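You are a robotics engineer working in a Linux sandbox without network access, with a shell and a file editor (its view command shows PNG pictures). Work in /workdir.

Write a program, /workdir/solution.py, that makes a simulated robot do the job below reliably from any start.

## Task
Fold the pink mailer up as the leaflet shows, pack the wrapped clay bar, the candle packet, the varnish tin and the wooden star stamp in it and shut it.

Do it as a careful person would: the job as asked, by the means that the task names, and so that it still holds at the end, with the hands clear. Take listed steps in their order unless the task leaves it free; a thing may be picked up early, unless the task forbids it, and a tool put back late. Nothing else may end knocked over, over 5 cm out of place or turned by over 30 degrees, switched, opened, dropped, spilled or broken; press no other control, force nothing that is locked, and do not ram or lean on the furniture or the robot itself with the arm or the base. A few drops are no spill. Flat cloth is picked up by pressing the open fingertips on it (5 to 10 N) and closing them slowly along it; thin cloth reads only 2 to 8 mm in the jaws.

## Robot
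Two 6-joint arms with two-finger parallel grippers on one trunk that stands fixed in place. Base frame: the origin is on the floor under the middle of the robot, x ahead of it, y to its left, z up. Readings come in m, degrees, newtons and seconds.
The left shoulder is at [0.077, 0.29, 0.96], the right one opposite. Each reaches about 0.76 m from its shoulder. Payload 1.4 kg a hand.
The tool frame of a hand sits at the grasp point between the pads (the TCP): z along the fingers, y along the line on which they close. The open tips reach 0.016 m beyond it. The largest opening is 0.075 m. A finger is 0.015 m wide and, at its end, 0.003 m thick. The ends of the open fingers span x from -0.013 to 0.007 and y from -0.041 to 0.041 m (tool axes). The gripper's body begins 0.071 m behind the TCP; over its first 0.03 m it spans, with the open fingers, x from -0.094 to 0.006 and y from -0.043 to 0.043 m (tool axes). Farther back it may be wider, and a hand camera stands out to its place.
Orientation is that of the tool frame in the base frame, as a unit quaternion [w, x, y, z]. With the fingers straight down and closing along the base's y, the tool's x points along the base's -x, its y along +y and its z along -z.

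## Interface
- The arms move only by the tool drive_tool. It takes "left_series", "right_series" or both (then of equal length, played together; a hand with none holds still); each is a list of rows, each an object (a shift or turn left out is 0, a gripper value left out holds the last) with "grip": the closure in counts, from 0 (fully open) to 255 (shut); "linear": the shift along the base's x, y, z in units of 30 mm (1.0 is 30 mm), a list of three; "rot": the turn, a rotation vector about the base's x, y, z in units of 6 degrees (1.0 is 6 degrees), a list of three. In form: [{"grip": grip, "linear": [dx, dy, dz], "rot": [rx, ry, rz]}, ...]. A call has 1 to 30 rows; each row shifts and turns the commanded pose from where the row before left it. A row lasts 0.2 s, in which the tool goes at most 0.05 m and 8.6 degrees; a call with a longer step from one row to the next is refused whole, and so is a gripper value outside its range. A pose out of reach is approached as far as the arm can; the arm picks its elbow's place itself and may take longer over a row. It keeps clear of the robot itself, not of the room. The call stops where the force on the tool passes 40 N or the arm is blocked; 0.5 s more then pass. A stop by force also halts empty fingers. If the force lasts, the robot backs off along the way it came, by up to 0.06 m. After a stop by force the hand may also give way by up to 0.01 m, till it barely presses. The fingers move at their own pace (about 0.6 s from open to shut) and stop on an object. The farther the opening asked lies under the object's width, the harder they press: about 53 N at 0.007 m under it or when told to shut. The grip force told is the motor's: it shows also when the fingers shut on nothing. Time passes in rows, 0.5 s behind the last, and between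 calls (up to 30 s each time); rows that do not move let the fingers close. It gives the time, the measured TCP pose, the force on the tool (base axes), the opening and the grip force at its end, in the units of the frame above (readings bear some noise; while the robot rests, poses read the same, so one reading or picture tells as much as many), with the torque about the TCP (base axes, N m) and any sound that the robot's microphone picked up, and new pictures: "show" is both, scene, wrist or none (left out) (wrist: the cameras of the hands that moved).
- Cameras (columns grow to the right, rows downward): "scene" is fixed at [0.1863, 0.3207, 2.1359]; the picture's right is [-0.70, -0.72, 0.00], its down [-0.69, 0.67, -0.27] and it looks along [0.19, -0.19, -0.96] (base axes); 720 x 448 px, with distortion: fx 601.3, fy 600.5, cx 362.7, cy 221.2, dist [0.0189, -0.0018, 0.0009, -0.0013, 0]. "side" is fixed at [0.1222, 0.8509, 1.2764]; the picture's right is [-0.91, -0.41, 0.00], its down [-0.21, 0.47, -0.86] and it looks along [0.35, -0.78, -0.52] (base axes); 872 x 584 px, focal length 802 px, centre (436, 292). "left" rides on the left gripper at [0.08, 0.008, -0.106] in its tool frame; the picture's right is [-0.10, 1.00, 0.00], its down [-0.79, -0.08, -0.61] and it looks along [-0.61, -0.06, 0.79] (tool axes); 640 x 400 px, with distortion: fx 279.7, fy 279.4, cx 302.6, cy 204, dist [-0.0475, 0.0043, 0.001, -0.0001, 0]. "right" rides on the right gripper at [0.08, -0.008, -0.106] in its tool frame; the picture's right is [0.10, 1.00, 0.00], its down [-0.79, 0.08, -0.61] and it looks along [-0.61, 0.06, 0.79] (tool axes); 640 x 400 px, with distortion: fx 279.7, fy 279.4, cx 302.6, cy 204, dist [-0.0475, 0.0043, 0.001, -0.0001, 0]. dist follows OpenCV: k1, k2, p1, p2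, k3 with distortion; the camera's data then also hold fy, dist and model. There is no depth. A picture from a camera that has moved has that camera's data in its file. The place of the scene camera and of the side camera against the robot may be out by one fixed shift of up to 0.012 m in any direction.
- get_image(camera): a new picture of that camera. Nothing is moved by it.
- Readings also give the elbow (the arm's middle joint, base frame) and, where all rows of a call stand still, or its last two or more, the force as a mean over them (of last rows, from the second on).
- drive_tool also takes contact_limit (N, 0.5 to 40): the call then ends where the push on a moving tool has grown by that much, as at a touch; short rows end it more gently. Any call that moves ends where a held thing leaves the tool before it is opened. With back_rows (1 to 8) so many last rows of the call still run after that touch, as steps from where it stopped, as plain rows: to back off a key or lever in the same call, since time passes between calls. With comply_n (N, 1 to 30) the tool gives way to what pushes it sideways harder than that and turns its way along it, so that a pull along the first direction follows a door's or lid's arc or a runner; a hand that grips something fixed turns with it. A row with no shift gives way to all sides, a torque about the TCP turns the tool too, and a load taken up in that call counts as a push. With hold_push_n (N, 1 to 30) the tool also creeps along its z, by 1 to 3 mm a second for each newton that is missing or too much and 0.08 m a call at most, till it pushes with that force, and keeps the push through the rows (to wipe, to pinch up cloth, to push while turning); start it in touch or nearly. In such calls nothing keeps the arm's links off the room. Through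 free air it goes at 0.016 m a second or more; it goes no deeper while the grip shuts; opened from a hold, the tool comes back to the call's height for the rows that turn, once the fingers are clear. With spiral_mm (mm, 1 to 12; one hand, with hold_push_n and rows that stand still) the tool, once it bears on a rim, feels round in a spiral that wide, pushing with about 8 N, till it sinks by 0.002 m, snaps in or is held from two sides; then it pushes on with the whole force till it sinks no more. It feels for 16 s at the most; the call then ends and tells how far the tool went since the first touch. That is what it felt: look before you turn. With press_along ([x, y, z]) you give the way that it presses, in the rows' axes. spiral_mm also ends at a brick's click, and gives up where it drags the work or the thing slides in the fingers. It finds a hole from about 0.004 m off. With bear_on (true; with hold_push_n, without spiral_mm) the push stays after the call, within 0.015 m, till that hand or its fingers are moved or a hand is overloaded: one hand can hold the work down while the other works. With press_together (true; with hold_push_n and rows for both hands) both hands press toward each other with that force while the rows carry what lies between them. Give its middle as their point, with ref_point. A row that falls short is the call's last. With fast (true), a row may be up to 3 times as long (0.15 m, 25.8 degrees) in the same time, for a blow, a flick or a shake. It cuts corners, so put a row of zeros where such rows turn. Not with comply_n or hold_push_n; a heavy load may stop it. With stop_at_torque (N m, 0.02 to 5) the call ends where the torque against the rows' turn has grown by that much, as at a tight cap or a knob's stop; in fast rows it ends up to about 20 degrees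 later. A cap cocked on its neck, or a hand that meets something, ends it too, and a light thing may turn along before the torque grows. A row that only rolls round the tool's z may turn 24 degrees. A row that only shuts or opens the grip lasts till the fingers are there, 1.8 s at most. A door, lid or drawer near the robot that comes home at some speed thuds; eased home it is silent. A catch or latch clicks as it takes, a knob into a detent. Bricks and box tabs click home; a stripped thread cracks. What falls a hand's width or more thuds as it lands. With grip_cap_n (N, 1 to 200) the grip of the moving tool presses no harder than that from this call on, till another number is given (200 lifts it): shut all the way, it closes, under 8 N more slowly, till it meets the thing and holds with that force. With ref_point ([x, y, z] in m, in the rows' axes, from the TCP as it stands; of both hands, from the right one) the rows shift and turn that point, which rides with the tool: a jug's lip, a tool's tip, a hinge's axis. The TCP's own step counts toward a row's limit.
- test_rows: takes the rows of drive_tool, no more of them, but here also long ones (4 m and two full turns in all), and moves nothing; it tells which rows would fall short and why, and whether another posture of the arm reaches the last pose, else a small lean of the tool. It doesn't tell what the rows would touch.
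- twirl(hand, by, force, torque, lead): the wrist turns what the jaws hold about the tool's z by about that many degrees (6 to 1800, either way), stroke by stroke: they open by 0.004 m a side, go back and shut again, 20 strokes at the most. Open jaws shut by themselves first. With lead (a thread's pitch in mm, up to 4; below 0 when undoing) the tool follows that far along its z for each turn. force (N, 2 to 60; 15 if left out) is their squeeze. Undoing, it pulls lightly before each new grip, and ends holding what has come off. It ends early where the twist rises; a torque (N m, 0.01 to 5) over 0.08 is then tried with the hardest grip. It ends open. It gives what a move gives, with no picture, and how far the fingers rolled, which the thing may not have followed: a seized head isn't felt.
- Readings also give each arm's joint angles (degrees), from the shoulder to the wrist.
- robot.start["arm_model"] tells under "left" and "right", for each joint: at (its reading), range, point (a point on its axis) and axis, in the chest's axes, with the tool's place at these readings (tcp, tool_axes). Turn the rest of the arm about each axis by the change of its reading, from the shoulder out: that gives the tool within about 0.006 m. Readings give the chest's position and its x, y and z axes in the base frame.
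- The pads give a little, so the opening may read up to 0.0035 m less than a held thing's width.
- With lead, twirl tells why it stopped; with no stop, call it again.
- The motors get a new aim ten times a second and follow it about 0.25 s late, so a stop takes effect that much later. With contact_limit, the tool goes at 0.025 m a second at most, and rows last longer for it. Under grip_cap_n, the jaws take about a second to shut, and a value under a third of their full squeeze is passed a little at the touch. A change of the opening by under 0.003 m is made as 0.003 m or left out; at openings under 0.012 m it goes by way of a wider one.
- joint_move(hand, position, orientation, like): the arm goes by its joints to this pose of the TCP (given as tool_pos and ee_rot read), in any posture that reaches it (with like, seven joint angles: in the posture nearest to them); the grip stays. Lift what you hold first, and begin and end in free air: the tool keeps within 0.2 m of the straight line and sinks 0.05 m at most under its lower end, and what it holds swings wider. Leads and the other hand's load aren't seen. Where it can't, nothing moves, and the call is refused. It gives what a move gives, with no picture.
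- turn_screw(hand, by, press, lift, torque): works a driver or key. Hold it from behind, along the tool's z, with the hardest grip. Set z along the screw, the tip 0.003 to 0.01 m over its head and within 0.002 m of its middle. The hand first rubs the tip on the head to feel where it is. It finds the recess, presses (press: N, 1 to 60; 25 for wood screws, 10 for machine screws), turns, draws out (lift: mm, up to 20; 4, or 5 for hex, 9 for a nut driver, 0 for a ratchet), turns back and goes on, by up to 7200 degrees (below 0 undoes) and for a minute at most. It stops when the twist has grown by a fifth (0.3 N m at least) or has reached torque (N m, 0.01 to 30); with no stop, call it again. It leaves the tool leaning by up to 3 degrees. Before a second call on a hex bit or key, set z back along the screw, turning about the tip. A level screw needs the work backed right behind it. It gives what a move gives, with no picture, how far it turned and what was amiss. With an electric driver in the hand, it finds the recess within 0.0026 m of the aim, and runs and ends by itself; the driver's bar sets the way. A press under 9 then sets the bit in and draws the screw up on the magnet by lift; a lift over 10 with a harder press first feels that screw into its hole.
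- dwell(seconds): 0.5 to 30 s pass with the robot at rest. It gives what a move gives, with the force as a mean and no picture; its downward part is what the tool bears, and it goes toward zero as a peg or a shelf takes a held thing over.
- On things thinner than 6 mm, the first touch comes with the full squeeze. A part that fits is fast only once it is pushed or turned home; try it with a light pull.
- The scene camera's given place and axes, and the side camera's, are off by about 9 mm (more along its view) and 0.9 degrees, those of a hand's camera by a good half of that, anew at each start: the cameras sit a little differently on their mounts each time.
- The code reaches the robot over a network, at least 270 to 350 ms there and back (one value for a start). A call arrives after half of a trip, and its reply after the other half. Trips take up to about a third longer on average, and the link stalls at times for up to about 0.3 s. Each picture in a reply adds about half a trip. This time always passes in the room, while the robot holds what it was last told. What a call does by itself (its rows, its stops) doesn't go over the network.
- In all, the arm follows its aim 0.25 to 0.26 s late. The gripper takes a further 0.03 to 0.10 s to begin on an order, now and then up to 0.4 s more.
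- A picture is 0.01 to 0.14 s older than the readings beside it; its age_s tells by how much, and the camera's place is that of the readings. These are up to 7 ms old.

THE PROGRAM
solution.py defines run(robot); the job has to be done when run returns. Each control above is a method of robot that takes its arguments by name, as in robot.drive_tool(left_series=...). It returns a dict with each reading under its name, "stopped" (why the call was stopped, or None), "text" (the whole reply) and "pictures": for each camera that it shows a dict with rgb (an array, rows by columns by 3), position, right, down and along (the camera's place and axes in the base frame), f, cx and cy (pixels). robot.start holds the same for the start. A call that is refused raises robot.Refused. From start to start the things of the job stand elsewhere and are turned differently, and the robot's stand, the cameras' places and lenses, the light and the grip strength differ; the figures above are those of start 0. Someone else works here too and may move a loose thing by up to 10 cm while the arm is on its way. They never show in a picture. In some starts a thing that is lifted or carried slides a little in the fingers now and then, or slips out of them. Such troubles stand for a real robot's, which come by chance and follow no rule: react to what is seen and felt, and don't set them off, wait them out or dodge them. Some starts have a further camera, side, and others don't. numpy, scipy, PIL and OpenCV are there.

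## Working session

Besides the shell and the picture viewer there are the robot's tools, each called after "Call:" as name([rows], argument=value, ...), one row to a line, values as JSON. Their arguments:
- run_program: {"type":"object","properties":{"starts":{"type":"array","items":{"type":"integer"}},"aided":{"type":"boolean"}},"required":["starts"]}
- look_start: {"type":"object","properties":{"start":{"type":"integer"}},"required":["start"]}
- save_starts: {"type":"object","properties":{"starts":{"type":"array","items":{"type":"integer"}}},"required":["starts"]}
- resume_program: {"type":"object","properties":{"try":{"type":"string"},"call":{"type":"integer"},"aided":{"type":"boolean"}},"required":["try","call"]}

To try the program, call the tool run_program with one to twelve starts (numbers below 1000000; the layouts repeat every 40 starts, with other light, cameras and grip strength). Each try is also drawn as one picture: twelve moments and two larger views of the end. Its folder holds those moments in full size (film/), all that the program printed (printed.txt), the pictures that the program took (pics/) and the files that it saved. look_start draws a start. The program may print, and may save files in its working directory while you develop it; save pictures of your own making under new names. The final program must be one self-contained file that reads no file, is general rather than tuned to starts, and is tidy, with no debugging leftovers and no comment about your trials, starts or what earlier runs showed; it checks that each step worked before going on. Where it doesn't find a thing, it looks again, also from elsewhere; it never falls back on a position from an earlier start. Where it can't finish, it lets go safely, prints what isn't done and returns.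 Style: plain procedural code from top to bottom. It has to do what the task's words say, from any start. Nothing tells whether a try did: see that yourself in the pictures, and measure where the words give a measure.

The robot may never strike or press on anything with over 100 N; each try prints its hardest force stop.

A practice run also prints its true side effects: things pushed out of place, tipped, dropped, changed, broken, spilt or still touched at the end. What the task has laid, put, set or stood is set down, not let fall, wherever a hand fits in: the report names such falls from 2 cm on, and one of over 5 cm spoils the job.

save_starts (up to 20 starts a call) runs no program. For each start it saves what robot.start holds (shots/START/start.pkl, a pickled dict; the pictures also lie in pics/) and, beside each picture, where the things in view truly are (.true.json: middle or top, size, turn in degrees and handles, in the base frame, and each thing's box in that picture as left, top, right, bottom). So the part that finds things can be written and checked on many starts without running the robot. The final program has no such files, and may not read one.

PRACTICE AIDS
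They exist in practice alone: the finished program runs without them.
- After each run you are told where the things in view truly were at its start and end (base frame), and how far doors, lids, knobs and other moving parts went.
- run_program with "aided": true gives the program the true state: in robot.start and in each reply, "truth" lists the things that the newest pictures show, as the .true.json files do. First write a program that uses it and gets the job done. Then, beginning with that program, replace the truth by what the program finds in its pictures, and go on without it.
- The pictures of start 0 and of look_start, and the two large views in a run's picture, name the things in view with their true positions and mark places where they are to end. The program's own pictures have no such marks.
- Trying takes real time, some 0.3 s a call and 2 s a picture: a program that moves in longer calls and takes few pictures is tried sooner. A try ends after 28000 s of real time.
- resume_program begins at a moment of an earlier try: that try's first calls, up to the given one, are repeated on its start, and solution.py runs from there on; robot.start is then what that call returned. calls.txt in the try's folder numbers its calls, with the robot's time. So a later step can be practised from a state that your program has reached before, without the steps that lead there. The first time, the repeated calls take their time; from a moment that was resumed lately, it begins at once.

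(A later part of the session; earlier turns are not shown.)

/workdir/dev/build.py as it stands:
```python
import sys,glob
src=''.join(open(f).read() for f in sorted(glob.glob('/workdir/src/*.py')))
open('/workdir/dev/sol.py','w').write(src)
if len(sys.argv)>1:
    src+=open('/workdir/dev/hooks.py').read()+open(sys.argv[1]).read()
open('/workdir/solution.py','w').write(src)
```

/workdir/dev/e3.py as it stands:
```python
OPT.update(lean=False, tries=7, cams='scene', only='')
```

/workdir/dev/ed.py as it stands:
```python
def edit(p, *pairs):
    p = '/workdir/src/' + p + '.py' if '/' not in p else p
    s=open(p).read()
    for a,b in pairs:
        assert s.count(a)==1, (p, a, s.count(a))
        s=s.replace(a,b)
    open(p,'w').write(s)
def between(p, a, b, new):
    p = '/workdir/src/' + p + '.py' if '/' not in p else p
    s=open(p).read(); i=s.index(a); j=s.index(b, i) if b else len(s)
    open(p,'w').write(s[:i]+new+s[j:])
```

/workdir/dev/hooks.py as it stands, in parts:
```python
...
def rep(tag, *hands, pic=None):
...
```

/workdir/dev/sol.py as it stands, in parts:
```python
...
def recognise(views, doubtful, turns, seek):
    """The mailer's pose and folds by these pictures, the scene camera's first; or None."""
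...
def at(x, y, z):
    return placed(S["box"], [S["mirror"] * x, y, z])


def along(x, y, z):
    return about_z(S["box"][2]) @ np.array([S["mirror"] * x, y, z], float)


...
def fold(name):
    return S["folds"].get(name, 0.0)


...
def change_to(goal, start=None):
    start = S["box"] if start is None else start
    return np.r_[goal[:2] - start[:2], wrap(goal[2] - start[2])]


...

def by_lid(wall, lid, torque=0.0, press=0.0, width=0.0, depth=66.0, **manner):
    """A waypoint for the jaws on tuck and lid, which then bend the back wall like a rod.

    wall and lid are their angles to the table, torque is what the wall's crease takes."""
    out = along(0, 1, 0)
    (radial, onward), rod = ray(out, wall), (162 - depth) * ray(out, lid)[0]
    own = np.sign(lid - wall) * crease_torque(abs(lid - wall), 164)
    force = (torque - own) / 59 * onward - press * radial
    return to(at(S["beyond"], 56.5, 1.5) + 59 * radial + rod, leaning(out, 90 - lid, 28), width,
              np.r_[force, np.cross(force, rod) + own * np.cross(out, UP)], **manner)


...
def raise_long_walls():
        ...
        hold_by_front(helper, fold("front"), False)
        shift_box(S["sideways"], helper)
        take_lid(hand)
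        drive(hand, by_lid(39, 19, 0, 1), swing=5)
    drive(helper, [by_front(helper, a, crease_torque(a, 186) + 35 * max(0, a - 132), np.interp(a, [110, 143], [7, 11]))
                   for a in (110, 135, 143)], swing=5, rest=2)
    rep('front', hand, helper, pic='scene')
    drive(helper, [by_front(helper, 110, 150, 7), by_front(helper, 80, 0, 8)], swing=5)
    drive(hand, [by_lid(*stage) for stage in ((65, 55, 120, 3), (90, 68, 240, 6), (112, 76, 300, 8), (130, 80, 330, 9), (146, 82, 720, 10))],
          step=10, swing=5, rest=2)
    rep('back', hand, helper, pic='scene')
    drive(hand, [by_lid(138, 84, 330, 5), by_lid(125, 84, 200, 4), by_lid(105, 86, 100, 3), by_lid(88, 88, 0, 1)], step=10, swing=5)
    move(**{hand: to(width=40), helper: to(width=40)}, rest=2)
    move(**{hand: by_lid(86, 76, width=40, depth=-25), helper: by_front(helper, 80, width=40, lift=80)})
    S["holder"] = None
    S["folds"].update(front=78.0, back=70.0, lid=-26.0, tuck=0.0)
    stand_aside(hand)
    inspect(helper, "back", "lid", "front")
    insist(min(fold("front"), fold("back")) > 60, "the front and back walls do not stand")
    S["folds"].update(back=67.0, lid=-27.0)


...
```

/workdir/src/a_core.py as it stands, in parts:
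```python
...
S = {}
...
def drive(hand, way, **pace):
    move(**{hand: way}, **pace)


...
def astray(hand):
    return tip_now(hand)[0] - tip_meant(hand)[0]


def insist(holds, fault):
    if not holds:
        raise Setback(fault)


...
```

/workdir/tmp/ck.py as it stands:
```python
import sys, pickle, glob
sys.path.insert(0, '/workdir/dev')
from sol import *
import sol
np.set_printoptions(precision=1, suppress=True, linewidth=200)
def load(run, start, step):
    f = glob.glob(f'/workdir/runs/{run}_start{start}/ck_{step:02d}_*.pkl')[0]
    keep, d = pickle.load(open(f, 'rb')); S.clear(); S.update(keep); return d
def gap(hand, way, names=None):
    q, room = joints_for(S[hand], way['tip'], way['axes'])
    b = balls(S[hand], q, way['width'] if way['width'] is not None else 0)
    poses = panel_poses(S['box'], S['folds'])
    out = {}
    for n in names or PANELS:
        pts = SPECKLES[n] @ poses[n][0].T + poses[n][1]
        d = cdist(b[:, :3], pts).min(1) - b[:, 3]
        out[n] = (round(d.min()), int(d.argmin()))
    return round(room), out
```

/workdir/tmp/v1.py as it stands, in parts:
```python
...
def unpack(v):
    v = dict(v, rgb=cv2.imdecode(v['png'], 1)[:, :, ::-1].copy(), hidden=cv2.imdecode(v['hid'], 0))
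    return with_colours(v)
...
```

View /workdir/runs/104_start260/film.png

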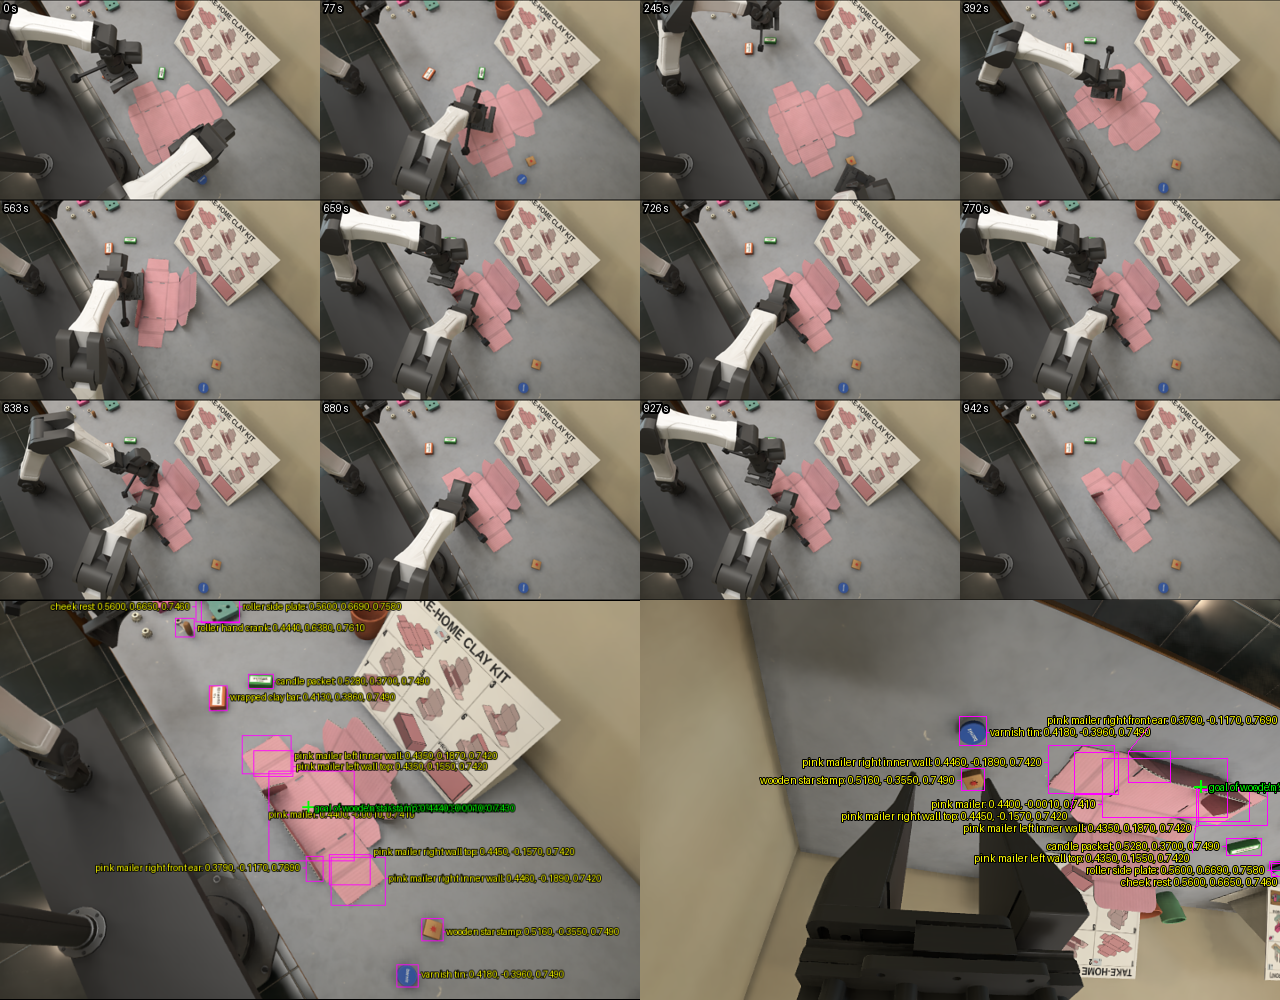

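```bash
cd /workdir; for f in runs/104_start*/out.txt runs/101_start24[2-8]/out.txt runs/09*_start220/out.txt; do echo "== $f"; sed -n '/^## 6/,/^## 7/p' $f | grep "\] back\|\] front\|Setback" | sed 's/F\[ */F[/g; s/  */ /g' | cut -c1-185; done; ls runs/104_start260/pics | grep scene.png | sed -n 8,30p | tr '\n' ' '
```

```text
== runs/104_start253/out.txt
[217] back |l [ -4 20 158] e[ -4 -17 3] F[3 -4 -9] w2.6 |r [ 19 -28 -2] e[-6 -3 -6] F[0 1 -18] w0.0 | dM[-2 2 2] t0 B=107 LID=-9 TK=-6
[227] front |l [ -1 193 68] e[-1 0 -2] F[-1 -1 3] w2.4 |r [ -1 -54 13] e[-1 -9 3] F[-3 2 -2] w2.2 | dM[2 8 1] t5 F=137 B=35 LID=-9 LFE=-5 RFE=-5
[230] back |l [ -6 14 136] e[-6 -7 6] F[2 0 -22] w2.3 |r [ -3 -75 8] e[ -3 -16 -7] F[-2 1 -4] w2.2 | dM[ 1 20 3] t0 F=83 B=142 LID=-62
== runs/104_start254/out.txt
[213] back |r [ 2 23 157] e[ 2 -15 2] F[-1 -5 -4] w2.5 |l [-18 -26 1] e[ 7 0 -4] F[-1 1 -21] w0.0 | dM[ 1 1 -1] t0 B=106 LID=-9 TK=-5
[223] front |r [ 1 193 69] e[ 1 0 -1] F[0 -1 3] w2.3 |l [ 1 -51 6] e[ 1 -6 -4] F[3 0 -5] w2.3 | dM[-2 6 -1] t0 F=144 B=30 LID=-9 LFE=-20 RFE=-20
[226] back |r [ 6 15 134] e[ 6 -6 4] F[-2 -1 -23] w2.3 |l [ 6 -73 11] e[ 5 -14 -4] F[0 2 -7] w2.1 | dM[-3 18 -3] t0 F=82 B=141 LID=-61 LFE=-7 RFE=-7 RBE=-7
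== runs/104_start255/out.txt
[191] back |l [ -9 23 156] e[ -9 -15 0] F[4 -5 -10] w2.4 |r [ 25 -27 2] e[-1 -1 -2] F[0 2 -21] w0.0 | dM[-5 2 3] t0 B=106 LID=-10 TK=-4
[201] front |l [ -3 192 69] e[-3 -1 -1] F[-1 0 3] w2.2 |r [ -4 -54 10] e[-4 -9 0] F[-2 3 -3] w2.2 | dM[-10 7 1] t2 F=140 B=33 LID=-10 LFE=-11 RFE=-11
[204] back |l [ -7 18 131] e[-7 -3 1] F[1 0 -20] w2.2 |r [ -3 -70 10] e[ -3 -11 -6] F[-2 1 -3] w2.0 | dM[-11 14 2] t0 F=82 B=140 LID=-60 LBE=-7
== runs/104_start260/out.txt
[251] back |r [ 1 21 159] e[ 1 -17 3] F[-1 -5 -6] w2.6 |l [-22 -29 0] e[ 4 -4 -5] F[-1 2 -20] w0.0 | dM[ 2 2 -2] t0 B=104 LID=-6 TK=-7
[261] front |r [ 2 192 69] e[ 2 -1 -1] F[1 0 3] w2.2 |l [ -1 -54 6] e[-1 -8 -4] F[3 2 -3] w2.2 | dM[-3 9 -1] t0 F=144 B=30 LID=-8 TK=-3 LFE=-20 RFE=-20
[264] back |r [ 11 45 145] e[11 24 15] F[-7 -6 -31] w2.2 |l [ 3 -77 11] e[ 3 -18 -4] F[-1 3 -9] w2.2 | dM[-8 25 -1] t0 F=84 LID=99 LFE=-7 RFE=-7
== runs/104_start262/out.txt
[218] back |r [ 1 21 158] e[ 1 -17 3] F[-1 -5 -5] w2.4 |l [-19 -26 -2] e[ 7 -1 -6] F[0 1 -19] w0.0 | dM[ 0 2 -1] t0 B=107 LID=-10 TK=-6
[228] front |r [ 3 193 69] e[ 3 0 -1] F[1 -1 3] w2.4 |l [ 1 -55 5] e[ 1 -9 -5] F[3 1 -3] w2.1 | dM[-5 9 -1] t0 F=143 B=29 LID=-8 TK=-3 LFE=-19 RFE=-19
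[231] back |r [ 8 13 136] e[ 8 -8 6] F[-2 0 -21] w2.4 |l [ 7 -81 9] e[ 7 -22 -6] F[0 3 -7] w2.1 | dM[-7 26 -3] t0 F=84 B=141 LID=-63 LFE=-6 RFE=-6
== runs/104_start267/out.txt
[195] back |l [ -2 20 159] e[ -2 -18 4] F[1 -4 -6] w2.7 |r [ 16 -27 -3] e[-9 -2 -8] F[0 1 -18] w0.0 | dM[-1 3 1] t0 B=105 LID=-7 TK=-7
[205] front |l [ -1 192 69] e[-1 -1 -1] F[-1 -1 3] w2.2 |r [ -1 -54 13] e[-1 -8 3] F[-3 1 -4] w2.2 | dM[3 8 1] t5 F=138 B=34 LID=-8 LFE=-7 RFE=-7
[208] back |l [ -8 13 134] e[-8 -8 5] F[3 0 -23] w2.2 |r [ -5 -75 8] e[ -5 -16 -7] F[-3 1 -3] w2.1 | dM[ 5 21 3] t0 F=82 B=142 LID=-63
== runs/104_start273/out.txt
[212] back |r [ 4 23 156] e[ 4 -15 1] F[-1 -5 -5] w2.4 |l [-19 -28 0] e[ 7 -2 -5] F[0 2 -21] w0.0 | dM[ 2 1 -2] t0 B=106 LID=-10 TK=-5
[222] front |r [ 1 194 69] e[ 1 0 -1] F[1 -1 4] w2.4 |l [ 1 -50 7] e[ 1 -5 -3] F[2 1 -4] w2.4 | dM[ 1 6 -1] t0 F=143 B=30 LID=-9 LFE=-17 RFE=-17
[225] back |r [ 5 14 134] e[ 5 -7 5] F[-1 0 -20] w2.4 |l [ 2 -74 12] e[ 2 -15 -3] F[1 2 -7] w2.1 | dM[ 3 19 -2] t0 F=83 B=141 LID=-62 LFE=-5 RFE=-5 RBE=-8
== runs/104_start278/out.txt
[242] back |r [ 3 24 156] e[ 3 -14 1] F[-1 -5 -6] w2.5 |l [-26 -26 4] e[ 0 -1 -1] F[0 1 -20] w0.0 | dM[ 4 0 -2] t0 B=106 LID=-9 TK=-4
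[252] front |r [ 1 193 69] e[ 1 0 -1] F[1 0 4] w2.2 |l [ 3 -53 8] e[ 3 -7 -2] F[2 2 -3] w2.2 | dM[ 2 7 -1] t0 F=142 B=30 LID=-9 LFE=-11 RFE=-11
[255] back |r [ 4 17 131] e[ 4 -4 2] F[-2 -1 -22] w2.2 |l [ 0 -72 13] e[ -1 -13 -3] F[2 1 -4] w2.0 | dM[ 6 15 -2] t0 F=82 B=140 LID=-59 RBE=-6
== runs/104_start281/out.txt
[219] back |r [ 2 20 162] e[ 2 -18 7] F[0 -4 -2] w2.7 |l [-24 -27 2] e[ 2 -1 -2] F[0 2 -20] w0.0 | dM[ 3 0 -2] t0 B=104 LID=-3 TK=-11
[229] front |r [ 1 196 76] e[1 3 7] F[1 -3 -1] w2.4 |l [ -3 -52 9] e[-3 -6 0] F[2 2 -5] w2.4 | dM[ 3 6 -1] t0 F=142 B=30 LID=-5 TK=-6 LFE=-11 RFE=-11
[232] back |r [ 7 21 139] e[6 0 9] F[-2 -1 -22] w2.1 |l [ 0 -72 14] e[ 0 -13 -1] F[1 2 -8] w2.1 | dM[ 1 14 -3] t0 F=82 B=140 LID=-61 TK=3 RBE=-5
== runs/104_start287/out.txt
[208] back |l [ -7 21 158] e[ -7 -17 2] F[2 -4 -7] w2.8 |r [ 20 -28 -1] e[-6 -2 -5] F[0 1 -20] w0.0 | dM[-5 3 4] t0 B=108 LID=-10 TK=-6
[218] front |l [ -2 193 67] e[-2 0 -2] F[-2 -1 2] w2.5 |r [ -2 -55 9] e[ -2 -10 -1] F[-3 3 -1] w2.2 | dM[-2 10 3] t2 F=139 B=32 LID=-9 LFE=-9 RFE=-9
[221] back |l [ -7 12 136] e[-7 -9 6] F[2 0 -21] w2.2 |r [ -3 -77 9] e[ -2 -18 -7] F[-4 1 -1] w2.2 | dM[-5 23 4] t0 F=82 B=142 LID=-62 LBE=-9
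== runs/104_start289/out.txt
[230] back |l [ -6 19 161] e[ -6 -19 6] F[0 -3 -1] w2.7 |r [ 27 -27 5] e[ 2 -2 1] F[0 2 -22] w0.0 | dM[-6 4 3] t0 B=104 LID=-5 TK=-10
[240] front |l [ 0 192 75] e[ 0 -1 5] F[-4 1 -3] w2.3 |r [ -3 -59 21] e[ -3 -14 11] F[0 2 -8] w2.3 | dM[-12 9 0] t8 F=136 B=41 LID=-10 TK=-6 LFE=-3 RFE=-3
[243] back |l [ -5 19 138] e[-5 -2 8] F[-1 1 -16] w2.2 |r [ -4 -72 9] e[ -4 -13 -6] F[-1 2 -6] w2.0 | dM[-11 15 2] t0 F=82 B=141 LID=-62 LBE=-7
== runs/104_start329/out.txt
[230] back |l [ -5 24 155] e[ -5 -14 0] F[2 -5 -8] w2.4 |r [ 26 -26 5] e[0 0 1] F[0 2 -22] w0.0 | dM[-4 0 2] t0 B=107 LID=-10 TK=-4
[240] front |l [ -1 193 69] e[-1 0 -1] F[0 -1 4] w2.4 |r [ -2 -54 9] e[-2 -8 -1] F[-2 2 -4] w2.2 | dM[-3 5 1] t1 F=141 B=31 LID=-9 LFE=-12 RFE=-12
[243] back |l [ -5 16 132] e[-5 -5 2] F[2 0 -21] w2.4 |r [ 0 -72 11] e[ 1 -13 -4] F[-3 1 -3] w1.9 | dM[-7 15 3] t0 F=82 B=141 LID=-61 LBE=-8
== runs/101_start242/out.txt
[213] back |l [ -1 24 157] e[ -1 -14 2] F[1 -5 -6] w2.6 |r [ 22 -27 1] e[-4 -2 -4] F[0 1 -19] w0.0 | dM[-2 1 2] t0 B=107 LID=-10 TK=-5
[223] front |l [ -2 193 67] e[-1 0 -3] F[0 -1 3] w2.3 |r [ -1 -54 6] e[-1 -9 -4] F[-2 3 -3] w2.1 | dM[3 8 1] t0 F=143 B=29 LID=-9 LFE=-17 RFE=-17
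[226] back |l [ -5 16 135] e[-5 -5 5] F[2 -1 -23] w2.3 |r [ -1 -73 11] e[ -1 -14 -4] F[-2 1 -5] w2.0 | dM[ 2 17 2] t0 F=82 B=142 LID=-61 LFE=-4 RFE=-4
== runs/101_start243/out.txt
[199] back |r [ -9 24 157] e[ 1 -14 2] F[0 -5 -4] w2.6 |l [-18 -29 -2] e[ 7 -3 -6] F[-1 2 -21] w0.0 | dM[ 2 1 -2] t0 B=106 LID=-9 TK=-6
[209] front |r [-10 191 68] e[ 0 -2 -2] F[2 1 3] w2.3 |l [-11 -53 7] e[ 0 -7 -3] F[4 2 -2] w2.3 | dM[-3 10 -2] t0 F=143 B=30 LID=-9 LFE=-17 RFE=-17
[212] back |r [ -4 14 134] e[ 6 -7 4] F[-3 -1 -23] w2.3 |l [ -9 -74 11] e[ 1 -15 -4] F[3 1 -3] w2.0 | dM[-3 19 -3] t0 F=83 B=142 LID=-62 LFE=-4 LBE=-10 RFE=-4
== runs/101_start244/out.txt
[208] back |l [-12 23 154] e[-12 -15 -2] F[3 -5 -9] w2.7 |r [ 23 -30 0] e[-3 -4 -4] F[0 2 -21] w0.0 | dM[-6 6 5] t0 B=106 LID=-10 TK=-4
Setback: the jaws have missed the front wall
Setback: the jaws have missed the front wall
[256] back |l [ -1 26 155] e[ -1 -12 0] F[0 -5 -4] w2.7 |r [ 20 -25 0] e[-6 0 -4] F[0 1 -18] w0.0 | dM[2 0 1] t0 B=106 LID=-11 TK=-3
[266] front |l [ 1 194 69] e[ 1 1 -1] F[-1 -1 4] w2.4 |r [ 0 -48 6] e[ 0 -2 -4] F[-4 0 -4] w2.4 | dM[1 3 0] t0 F=143 B=31 LID=-11 LFE=-11 RFE=-11
[269] back |l [ -2 17 132] e[-2 -4 2] F[1 0 -20] w2.4 |r [ -3 -70 13] e[ -3 -11 -3] F[-1 2 -6] w2.1 | dM[ 3 15 1] t0 F=82 B=141 LID=-61 LBE=-7
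== runs/101_start246/out.txt
[222] back |l [-11 22 155] e[-11 -16 0] F[2 -5 -7] w2.5 |r [ 25 -28 3] e[-1 -2 -2] F[0 2 -22] w0.0 | dM[-6 3 4] t0 B=107 LID=-11 TK=-4
[232] front |l [ -1 192 68] e[-1 -1 -1] F[-1 0 3] w2.3 |r [ -2 -54 6] e[-2 -8 -4] F[-3 2 -3] w2.2 | dM[-9 7 1] t0 F=143 B=30 LID=-10 LFE=-17 RFE=-17
[235] back |l [ -8 13 133] e[-8 -8 3] F[2 0 -22] w2.3 |r [ -4 -74 10] e[ -4 -15 -5] F[-1 2 -5] w2.2 | dM[-10 20 4] t0 F=82 B=142 LID=-62 LFE=-4 LBE=-9 RFE=-4
== runs/101_start247/out.txt
[213] back |l [ -3 22 157] e[ -3 -16 2] F[3 -5 -11] w2.5 |r [ 20 -28 -1] e[-5 -3 -5] F[1 3 -21] w0.0 | dM[-4 3 3] t0 B=107 LID=-10 TK=-5
[223] front |l [ -1 192 68] e[-1 -1 -2] F[1 -1 6] w2.2 |r [ -5 -55 5] e[ -5 -10 -5] F[-2 2 -2] w2.2 | dM[ 3 10 2] t0 F=142 B=30 LID=-9 LFE=-16 RFE=-16
[226] back |l [ -6 12 135] e[-6 -9 5] F[3 -1 -24] w2.2 |r [ -2 -76 10] e[ -2 -17 -6] F[-3 1 -2] w2.2 | dM[-2 22 3] t0 F=82 B=142 LID=-62 LFE=-4 LBE=-9 RFE=-4
== runs/101_start248/out.txt
[204] back |l [ 0 21 158] e[ -1 -17 3] F[1 -5 -7] w2.5 |r [ 25 -30 2] e[-1 -4 -3] F[0 3 -21] w0.0 | dM[-2 1 2] t0 B=107 LID=-9 TK=-6
[214] front |l [ 2 193 70] e[1 0 1] F[-2 0 3] w2.2 |r [ 0 -55 9] e[ 0 -10 -1] F[-3 2 -4] w2.1 | dM[0 7 1] t2 F=142 B=32 LID=-9 TK=-3 LFE=-14 RFE=-14
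[217] back |l [ -4 15 136] e[-5 -6 6] F[2 -1 -23] w2.2 |r [ -3 -75 10] e[ -4 -16 -5] F[-1 2 -6] w1.9 | dM[ 1 18 3] t0 F=83 B=141 LID=-61 LBE=-7
== runs/099_start220/out.txt
[249] back |r [ -1 23 158] e[ -1 -15 3] F[-1 -6 -4] w2.8 |l [-22 -28 -1] e[ 4 -2 -5] F[0 0 -17] w0.0 | dM[ 1 1 -1] t0 B=106 LID=-9 TK=-6
[259] front |r [ 0 193 68] e[ 0 0 -2] F[-1 -2 4] w2.2 |l [ 2 -56 5] e[ 2 -10 -5] F[3 1 -3] w2.2 | dM[-7 11 -1] t0 F=143 B=29 LID=-8 LFE=-18 RFE=-18
[262] back |r [ 10 38 146] e[10 17 17] F[-7 -7 -31] w2.2 |l [ 3 -75 9] e[ 3 -16 -6] F[1 1 -5] w2.2 | dM[-6 21 -3] t0 F=83 B=92 LID=-5 TK=-3 LFE=-5 RFE=-5
Setback: the front and back walls do not stand
Setback: the jaws have missed the front wall
[318] front |r [ 1 195 70] e[1 1 0] F[0 -2 5] w2.5 |l [ -1 -39 13] e[-1 7 4] F[2 -3 -7] w2.2 | dM[-4 3 1] t0 F=143 B=31 LID=-9 LFE=-13 RFE=-13
[321] back |r [ 6 19 130] e[ 6 -2 1] F[-3 -2 -24] w2.5 |l [ -1 -68 24] e[-1 -9 9] F[-6 4 -18] w2.2 | dM[-1 10 0] t0 F=82 B=139 LID=-58 LFE=-5 RFE=-5
104_scene.png 114_scene.png 129_scene.png 131_scene.png 148_scene.png 165_scene.png 186_scene.png 197_scene.png 206_scene.png 213_scene.png 216_scene.png 244_scene.png 272_scene.png 274_scene.png 281_scene.png 287_scene.png 292_scene.png 297_scene.png 300_scene.png 308_scene.png 311_scene.png 323_scene.png 333_scene.png 
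```

```bash
cd /workdir; sed -n '/^def try_creases/,$p' src/b_see.py; sed -n '/^def inspect/,/^def check_unmoved/p' src/c_survey.py; grep -n "^def " src/b_see.py src/c_survey.py
```

```text
def try_creases(views, box, folds, names):
    """Try these creases at all their angles, and keep what fits clearly better than what is expected."""
    sides = [side for side in HANDS if side + " inner" in names]
    trials = [[{name: angle} for angle in range(-66 if name == "lid" else -6, 130, 6)] for name in names if name.split()[0] not in sides]
    folds = {**dict.fromkeys(names, 0.0), **folds}
    for states in trials + [[dict(zip(side_parts(side), angles)) for angles in ROLLED] for side in sides]:
        best = min([{}, *states], key=lambda state: disagreement(views, box, {**folds, **state})
                   + 3 * max([abs(angle - folds[name]) for name, angle in state.items()], default=0))
        folds = {**folds, **best}
    return folds
def inspect(hand, *doubtful, stances=OVERVIEWS, seek=True):
    """Find the mailer's pose anew with a free hand's camera and the scene camera, and the angles of the doubtful creases.

    These are sought over their whole range, or else only near where they are thought to be."""
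    turns = range(-30, 35, 5)
    for view in overviews(hand, placed(S["box"], [0, 30, 40]), stances):
        views = [look("scene"), view]
        seen = recognise(views, doubtful, turns, seek)
        seen = note('inspect', views, doubtful, seen)
        if seen:
            S["box"] = seen[0]
            S["folds"].update({name: seen[1][name] for name in doubtful})
            return views
        turns = range(-180, 180, 6)
    raise Setback("the mailer is not as it was left")


def check_unmoved():
src/b_see.py:5:def view_of(name, picture):
src/b_see.py:20:def with_colours(view):
src/b_see.py:31:def hidden_by_arms(view):
src/b_see.py:41:def table_colour(view, rgb):
src/b_see.py:54:def look(name):
src/b_see.py:58:def project(view, points, pose=None):
src/b_see.py:70:def sample(image, pixels, outside=0.0):
src/b_see.py:75:def fit(errors, x, rounds=3, soft=1.0, plain=0):
src/b_see.py:94:def along_edges(corners, gap=4.0):
src/b_see.py:109:def rims(poses, eye):
src/b_see.py:120:def draw(poses, shape, to_pixels):
src/b_see.py:129:def silhouette(view, poses, pose=None):
src/b_see.py:133:def meet_edges(view, poses, pose, reach):
src/b_see.py:163:def misses(view, points, met, pose=None):
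src/b_see.py:168:def fit_camera(view, box, reaches, spread):
src/b_see.py:189:def pixel_size(view, box):
src/b_see.py:193:def fit_mailer(views, box, folds, reaches=(20, 13, 8, 5, 3.5), doubtful=()):
src/b_see.py:212:def from_above(view, image, gap, height, outside=0.0):
src/b_see.py:219:def is_pink(view):
src/b_see.py:224:def is_table(view):
src/b_see.py:228:def search_mailer(view, folds, near, turns, gap=6.0):
src/b_see.py:245:def disagreement(views, box, folds):
src/b_see.py:251:def side_parts(side):
src/b_see.py:258:def try_creases(views, box, folds, names):
src/c_survey.py:9:def find_fingertip(grey, guess):
src/c_survey.py:25:def mounted(arm, cal):
src/c_survey.py:29:def find_fingertips(hand, views):
src/c_survey.py:36:def without_picture(view):
src/c_survey.py:40:def off_by(view, met, box, cal=None):
src/c_survey.py:45:def calibrate(sightings, box):
src/c_survey.py:72:def stand_aside(*hands):
src/c_survey.py:77:def viewpoint(hand, target, heading, pitch, roll, distance):
src/c_survey.py:91:def glance(hand, way):
src/c_survey.py:104:def overviews(hand, target, stances=OVERVIEWS):
src/c_survey.py:112:def blank_in(view):
src/c_survey.py:118:def find_blank():
src/c_survey.py:127:def survey():
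src/c_survey.py:175:def recognise(views, doubtful, turns, seek):
src/c_survey.py:186:def inspect(hand, *doubtful, stances=OVERVIEWS, seek=True):
src/c_survey.py:203:def check_unmoved():
```

```bash
cd /workdir; sed -n '/^def fit_mailer/,/^def from_above/p;/^def search_mailer/,/^def try_creases/p' src/b_see.py; sed -n '/^def recognise/,/^def inspect/p' src/c_survey.py; cat tmp/v2.py; ls tmp/v*.py
```

```text
def fit_mailer(views, box, folds, reaches=(20, 13, 8, 5, 3.5), doubtful=()):
    """Move the mailer and its bent creases till its outline fits the pictures; gives both, or None."""
    guess = np.r_[box, list(folds.values())]
    x, spread = guess, np.r_[40, 40, 20, [SLACK.get(name, 3.0) * (2 if name in doubtful else 1) for name in folds]]
    sizes = [pixel_size(view, box) for view in views]
    for reach in reaches:
        poses = panel_poses(x[:3], dict(zip(folds, x[3:])))
        met = [meet_edges(view, poses, view["pose"], max(2, round(reach / size))) for view, size in zip(views, sizes)]
        if sum(len(edges[0]) for edges in met) < 40:
            return None

        def errors(x):
            poses = panel_poses(x[:3], dict(zip(folds, x[3:])))
            return np.concatenate([misses(view, rims(poses, view["pose"][0])[0], edges) * size / (0.8 + 0.25 * size)
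                                   for view, edges, size in zip(views, met, sizes)] + [4 * (x - guess) / spread])
        x = fit(errors, x, 1, max(0.8, reach / 6), len(x))[0]
    return (x[:3], dict(zip(folds, x[3:]))) if (np.abs(errors(x)[:-len(x)]) < 2).mean() > 0.6 else None


def from_above(view, image, gap, height, outside=0.0):
def search_mailer(view, folds, near, turns, gap=6.0):
    """The pose in which the mailer best covers what is pink, among those turned so far from a given one."""
    pink, xs, ys = from_above(view, view["pinkness"], gap, 0)
    half, eye, best = int(330 / gap), view["pose"][0], (-np.inf, None)
    pink = cv2.copyMakeBorder(pink, half, half, half, half, cv2.BORDER_CONSTANT)

    def shadow(points):
        cast = eye + (points - eye) * (eye[2] - TABLE) / np.maximum(eye[2] - points[:, 2:], 20)
        return (cast[:, :2] - near[:2])[:, ::-1] / gap + half
    for angle in near[2] + np.array(turns):
        shape = draw(panel_poses([*near[:2], angle], folds), (2 * half + 1,) * 2, shadow).astype(np.float32)
        match = cv2.matchTemplate(pink, shape - 0.3 * cv2.dilate(shape, np.ones((7, 7))), cv2.TM_CCORR)
        i, j = np.unravel_index(match.argmax(), match.shape)
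        best = max(best, (match[i, j], (xs[i], ys[j], wrap(angle))))
    return np.array(best[1], float)


def disagreement(views, box, folds):
    """The area of table that the mailer would cover in this state, less the pink that it would."""
    poses = panel_poses(box, folds)
    return -np.mean([view["pinkness"][silhouette(view, poses) > 0].sum() * pixel_size(view, box) ** 2 for view in views])


def side_parts(side):
    return [side + " wall", side + " top", side + " inner"]


ROLLED = [(90, 90, 90), (50, 45, 65), (48, 40, 20), (44, 0, 0)]       # a side wall that is locked, or has sprung back


def try_creases(views, box, folds, names):
def recognise(views, doubtful, turns, seek):
    """The mailer's pose and folds by these pictures, the scene camera's first; or None."""
    box, folds = search_mailer(views[0], S["folds"], S["box"], turns), S["folds"]
    if disagreement(views, S["box"], folds) < disagreement(views, box, folds) + 1000:
        box = S["box"]
    for _ in range(seek * (2 if "back" in doubtful else 1)):
        box = (fit_mailer(views, box, folds, (20, 12), doubtful) or [box])[0]
        folds = try_creases(views, box, folds, doubtful)
    return fit_mailer(views, box, folds, doubtful=doubtful)


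def inspect(hand, *doubtful, stances=OVERVIEWS, seek=True):
import sys; sys.path.insert(0,'/workdir/tmp')
from v1 import *
def overlay(d, seen, out):
    ims=[]
    for v in d['views']:
        v = unpack(v); im = cv2.resize(v['rgb'][:, :, ::-1].copy(), None, fx=2, fy=2)
        for (box, folds), col in ((seen, (0,255,0)),):
            poses = panel_poses(box, folds)
            idx, found, across = meet_edges(v, poses, v['pose'], 5)
            pts = project(v, rims(poses, v['pose'][0])[0])
            cs = cv2.findContours(cv2.resize(silhouette(v, poses), None, fx=2, fy=2, interpolation=0), cv2.RETR_LIST, cv2.CHAIN_APPROX_NONE)[0]
            cv2.drawContours(im, cs, -1, col, 1)
            for p in found: cv2.circle(im, (p*2).astype(int).tolist(), 2, (255,0,0), -1)
        c = (project(v, placed(seen[0], [0, 30, 40]))*2).astype(int); r = 200 if v['name']=='scene' else 330
        im = cv2.copyMakeBorder(im, 400,400,400,400, cv2.BORDER_CONSTANT)[c[1]+400-r:c[1]+400+r, c[0]+400-r:c[0]+400+r]
        ims.append(cv2.resize(im, (660, 660)))
    cv2.imwrite(out, np.hstack(ims))
if __name__ == '__main__':
    d = pickle.load(open(sys.argv[1], 'rb')); print(d['box'], d['folds'], d['seen'], d['truth'])
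    overlay(d, d['seen'], 'tmp/a.png')
tmp/v1.py
tmp/v2.py
tmp/v3.py
tmp/v4.py
```

```bash
cd /workdir; export OMP_NUM_THREADS=1 OPENBLAS_NUM_THREADS=1; cat > tmp/e19.py <<'E'
import sys; sys.path.insert(0,'/workdir/dev')
from ed import *
edit('d_fold',
('''def by_lid(wall, lid, torque=0.0, press=0.0, width=0.0, depth=66.0, **manner):
    """A waypoint for the jaws on tuck and lid, which then bend the back wall like a rod.

    wall and lid are their angles to the table, torque is what the wall's crease takes."""
''', '''def by_lid(wall, lid, torque=0.0, press=0.0, slide=0.0, width=0.0, depth=66.0, **manner):
    """A waypoint for the jaws on tuck and lid, which then bend the back wall like a rod.

    wall and lid are their angles to the table, torque is what the wall's crease takes, slide how far the box gives way."""
'''),
('at(S["beyond"], 56.5, 1.5) + 59 * radial + rod', 'at(S["beyond"], 56.5 - slide, 1.5) + 59 * radial + rod'),
('''    drive(hand, [by_lid(*stage) for stage in ((65, 55, 120, 3), (90, 68, 240, 6), (112, 76, 300, 8), (130, 80, 330, 9), (146, 82, 720, 10))],
          step=10, swing=5, rest=2)
    rep('back', hand, helper, pic='scene')
''', '''    stages = (65, 55, 120, 3, 5), (90, 66, 240, 5, 11), (112, 73, 300, 7, 13), (130, 79, 330, 9, 11), (146, 82, 720, 10, 3)
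    drive(hand, [by_lid(*stage) for stage in stages], step=10, swing=5, rest=2)
    rep('back', hand, helper, pic='scene')
    gone_over = astray(hand) @ along(0, 1, 0) < 12
'''),
('''    insist(min(fold("front"), fold("back")) > 60, "the front''', '''    insist(gone_over and min(fold("front"), fold("back")) > 60, "the front'''))
edit('b_see',
('''    folds = {**dict.fromkeys(names, 0.0), **folds}
    for states''', '''    if "back" in names and "lid" in names:
        trials.insert(0, [dict(back=wall, lid=lid - wall) for wall in range(0, 100, 12) for lid in range(0, 100, 12)])
    folds = {**dict.fromkeys(names, 0.0), **folds}
    for states'''))
E
python3 tmp/e19.py; grep -n "by_lid(" src/*.py | grep -c . ; grep -n "by_lid(" src/*.py | cut -c1-190; python3 dev/build.py dev/e3.py; cat tmp/v1.py | head -30
cat > tmp/d5.py <<'E'
import sys, time; sys.path.insert(0,'/workdir/tmp')
from v1 import *
import glob
for f in sorted(glob.glob('/workdir/runs/104_start*/v_*_inspect.pkl')) + sorted(glob.glob('/workdir/runs/099_start220/v_*_inspect.pkl')):
    d = pickle.load(open(f, 'rb'))
    if not ('back' in d['doubtful'] and 'lid' in d['doubtful'] and 'front' in d['doubtful']) and not ('260' in f and 'v_018' in f): continue
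    S.update(box=d['box'], folds=d['folds'], items=d['items'])
    views = [unpack(v) for v in d['views']]
    t = time.time(); seen = recognise(views, d['doubtful'] if 'lid' in d['doubtful'] else ('back','lid'), range(-30, 35, 5), True)
    print(f[14:], round(time.time() - t, 1), {k: round(seen[1][k]) for k in ('back', 'lid', 'front')}, 'was', {k: round(d['seen'][1][k]) for k in ('back', 'lid', 'front')}, 'true', {k: d['truth'][1].get(k) for k in ('back', 'lid', 'front')}, change_to(seen[0], d['truth'][0]))
E
python3 tmp/d5.py
```

```text
12
src/d_fold.py:187:def by_lid(wall, lid, torque=0.0, press=0.0, slide=0.0, width=0.0, depth=66.0, **manner):
src/d_fold.py:218:        end = by_lid(wall, lid, depth=0)["tip"]
src/d_fold.py:227:    drive(hand, [by_lid(wall, lid, 60, width=50, depth=30), by_lid(wall, lid, 60, width=50)], step=15)
src/d_fold.py:228:    pinch(hand, "lid", by_lid(wall + 2, lid, 120))
src/d_fold.py:235:    drive(hand, by_lid(22, 22, -30, 1), swing=5, rest=1)
src/d_fold.py:239:    move(**{hand: [by_lid(30, 23), by_lid(37, 22, 0, 1), by_lid(39, 19, 0, 1)],
src/d_fold.py:251:        drive(hand, [by_lid(a, a - 5, crease_torque(a, 186), 3) for a in (50, 75, 100)], swing=5, rest=1)
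src/d_fold.py:253:        drive(hand, [by_lid(75, 75, 150, 3), by_lid(55, 55, 0, 1)], swing=5)
src/d_fold.py:261:        drive(hand, by_lid(39, 19, 0, 1), swing=5)
src/d_fold.py:267:    drive(hand, [by_lid(*stage) for stage in stages], step=10, swing=5, rest=2)
src/d_fold.py:270:    drive(hand, [by_lid(138, 84, 330, 5), by_lid(125, 84, 200, 4), by_lid(105, 86, 100, 3), by_lid(88, 88, 0, 1)], step=10, swing=5)
src/d_fold.py:272:    move(**{hand: by_lid(86, 76, width=40, depth=-25), helper: by_front(helper, 80, width=40, lift=80)})
import sys, os; sys.path.insert(0,'/workdir/tmp')
from ck import *
import time
AB={'front':'F','back':'B','lid':'LID','tuck':'TK'}
for s_ in HANDS: AB.update({f'{s_} front ear':s_[0].upper()+'FE',f'{s_} back ear':s_[0].upper()+'BE',f'{s_} wall':s_[0].upper()+'O',f'{s_} top':s_[0].upper()+'T',f'{s_} inner':s_[0].upper()+'I',f'{s_} wing':s_[0].upper()+'W'})
def unpack(v):
    v = dict(v, rgb=cv2.imdecode(v['png'], 1)[:, :, ::-1].copy(), hidden=cv2.imdecode(v['hid'], 0))
    return with_colours(v)
def dumps(pattern, steps):
    for f in sorted(glob.glob(f'/workdir/runs/{pattern}/v_*_inspect.pkl')):
        d = pickle.load(open(f, 'rb'))
        if d['step'] in steps: d['run'] = f.split('/')[-2]; d['name'] = f.split('/')[-2][4:] + ' ' + f.split('_')[-2]; yield d
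def show(d, seen, names=None):
    if not seen: print(d['name'], d['step'], 'NONE'); return
    e = change_to(seen[0], d['truth'][0]); e[:2] = e[:2] @ about_z(seen[0][2])[:2, :2]
    print(d['name'], d['step'], e, ' '.join(f"{AB[n]}={seen[1][n]:.0f}/{d['truth'][1].get(n, np.nan):.0f}" for n in names or d['doubtful'] if n in seen[1]))
if __name__ == '__main__':
    for d in dumps('083_*', [6]):
        if set(d['doubtful']) != {'back', 'lid', 'front'}: continue
        S.update(box=d['box'], folds=dict(front=78.0, back=70.0, lid=-26.0, tuck=0.0))
        show(d, recognise([unpack(v) for v in d['views']], d['doubtful'], range(-30, 35, 5)))
    for d in dumps('083_*', [16, 17]):
        f = dict(d['folds']); f.update({n: 90.0 for n in f if n not in ('lid', 'tuck', 'left wing', 'right wing')})
        S.update(box=d['box'], folds=f)
        show(d, recognise([unpack(v) for v in d['views']], d['doubtful'], range(-30, 35, 5)), ['lid', 'tuck', 'left wing', 'right wing'])
104_start253/v_011_inspect.pkl 1.2 {'back': 69, 'lid': -24, 'front': 70} was {'back': 69, 'lid': -24, 'front': 70} true {'back': 71.4, 'lid': -26.1, 'front': 75.4} [-0.4 -1.  -0.6]
104_start254/v_012_inspect.pkl 1.0 {'back': 69, 'lid': -24, 'front': 72} was {'back': 69, 'lid': -24, 'front': 72} true {'back': 70.6, 'lid': -25.5, 'front': 79.3} [-0.8  0.7 -0.5]
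104_start255/v_008_inspect.pkl 1.2 {'back': 70, 'lid': -24, 'front': 72} was {'back': 70, 'lid': -24, 'front': 72} true {'back': 70.5, 'lid': -25.3, 'front': 77.2} [-0.4 -0.7  0.9]
104_start260/v_015_inspect.pkl 1.2 {'back': 30, 'lid': 46, 'front': 77} was {'back': 76, 'lid': -28, 'front': 77} true {'back': None, 'lid': 50.1, 'front': 78.8} [-0.9  0.8 -0.5]
104_start260/v_018_inspect.pkl 1.2 {'back': 23, 'lid': 46, 'front': 78} was {'back': 81, 'lid': -27, 'front': 79} true {'back': 22.6, 'lid': 47.4, 'front': 79.0} [-0.3  1.7 -0. ]
104_start262/v_012_inspect.pkl 1.4 {'back': 68, 'lid': -24, 'front': 71} was {'back': 68, 'lid': -24, 'front': 71} true {'back': 71.0, 'lid': -26.4, 'front': 78.5} [-0.3  1.1  0.3]
104_start267/v_008_inspect.pkl 1.7 {'back': 68, 'lid': -24, 'front': 78} was {'back': 68, 'lid': -24, 'front': 78} true {'back': 70.7, 'lid': -26.2, 'front': 76.0} [-1.3 -0.4  0.4]
104_start273/v_010_inspect.pkl 1.3 {'back': 70, 'lid': -24, 'front': 75} was {'back': 70, 'lid': -24, 'front': 75} true {'back': 70.8, 'lid': -25.7, 'front': 76.5} [-0.7  1.5 -0.2]
104_start278/v_014_inspect.pkl 1.0 {'back': 66, 'lid': -21, 'front': 72} was {'back': 66, 'lid': -21, 'front': 72} true {'back': 69.6, 'lid': -24.3, 'front': 76.1} [-1.   0.6 -0.3]
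104_start281/v_011_inspect.pkl 1.4 {'back': 69, 'lid': -25, 'front': 75} was {'back': 69, 'lid': -25, 'front': 75} true {'back': 69.0, 'lid': -25.2, 'front': 76.4} [-0.1 -0.7  0.2]
104_start287/v_011_inspect.pkl 1.7 {'back': 68, 'lid': -22, 'front': 77} was {'back': 68, 'lid': -22, 'front': 77} true {'back': 71.1, 'lid': -26.1, 'front': 76.4} [ 0.4 -1.   0.2]
104_start289/v_011_inspect.pkl 1.7 {'back': 68, 'lid': -24, 'front': 69} was {'back': 68, 'lid': -24, 'front': 69} true {'back': 70.3, 'lid': -26.0, 'front': 74.6} [-0.7 -1.3 -0.2]
104_start329/v_011_inspect.pkl 1.7 {'back': 70, 'lid': -24, 'front': 76} was {'back': 70, 'lid': -24, 'front': 76} true {'back': 70.7, 'lid': -25.2, 'front': 77.0} [-0.6  0.1 -0.1]
099_start220/v_015_inspect.pkl 1.7 {'back': 58, 'lid': -76, 'front': 79} was {'back': 30, 'lid': -42, 'front': 104} true {'back': 42.3, 'lid': None, 'front': 72.6} [ -2.3 -19.3  -0.1]
099_start220/v_016_inspect.pkl 1.7 {'back': 27, 'lid': -38, 'front': 105} was {'back': 27, 'lid': -38, 'front': 105} true {'back': 42.3, 'lid': None, 'front': 72.6} [-2.1  5.3 -0. ]
099_start220/v_017_inspect.pkl 1.6 {'back': 36, 'lid': 4, 'front': 81} was {'back': 51, 'lid': -20, 'front': 81} true {'back': 40.8, 'lid': None, 'front': 78.1} [0.7 2.3 0.5]
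099_start220/v_018_inspect.pkl 1.5 {'back': 68, 'lid': -23, 'front': 80} was {'back': 68, 'lid': -23, 'front': 80} true {'back': 69.2, 'lid': -24.1, 'front': 81.5} [-0.8  0.4  0.3]
```

```bash
cd /workdir; cat > tmp/e20.py <<'E'
import sys; sys.path.insert(0,'/workdir/dev')
from ed import *
edit('d_fold',
('''    gone_over = astray(hand) @ along(0, 1, 0) < 12
''', ''),
('insist(gone_over and min(', 'insist(min('))
E
python3 tmp/e20.py; echo "OPT.update(lean=False, tries=7, cams='scene', only='', stop=7)" > dev/e4.py; python3 dev/build.py dev/e4.py
```

```text
(no output)
```

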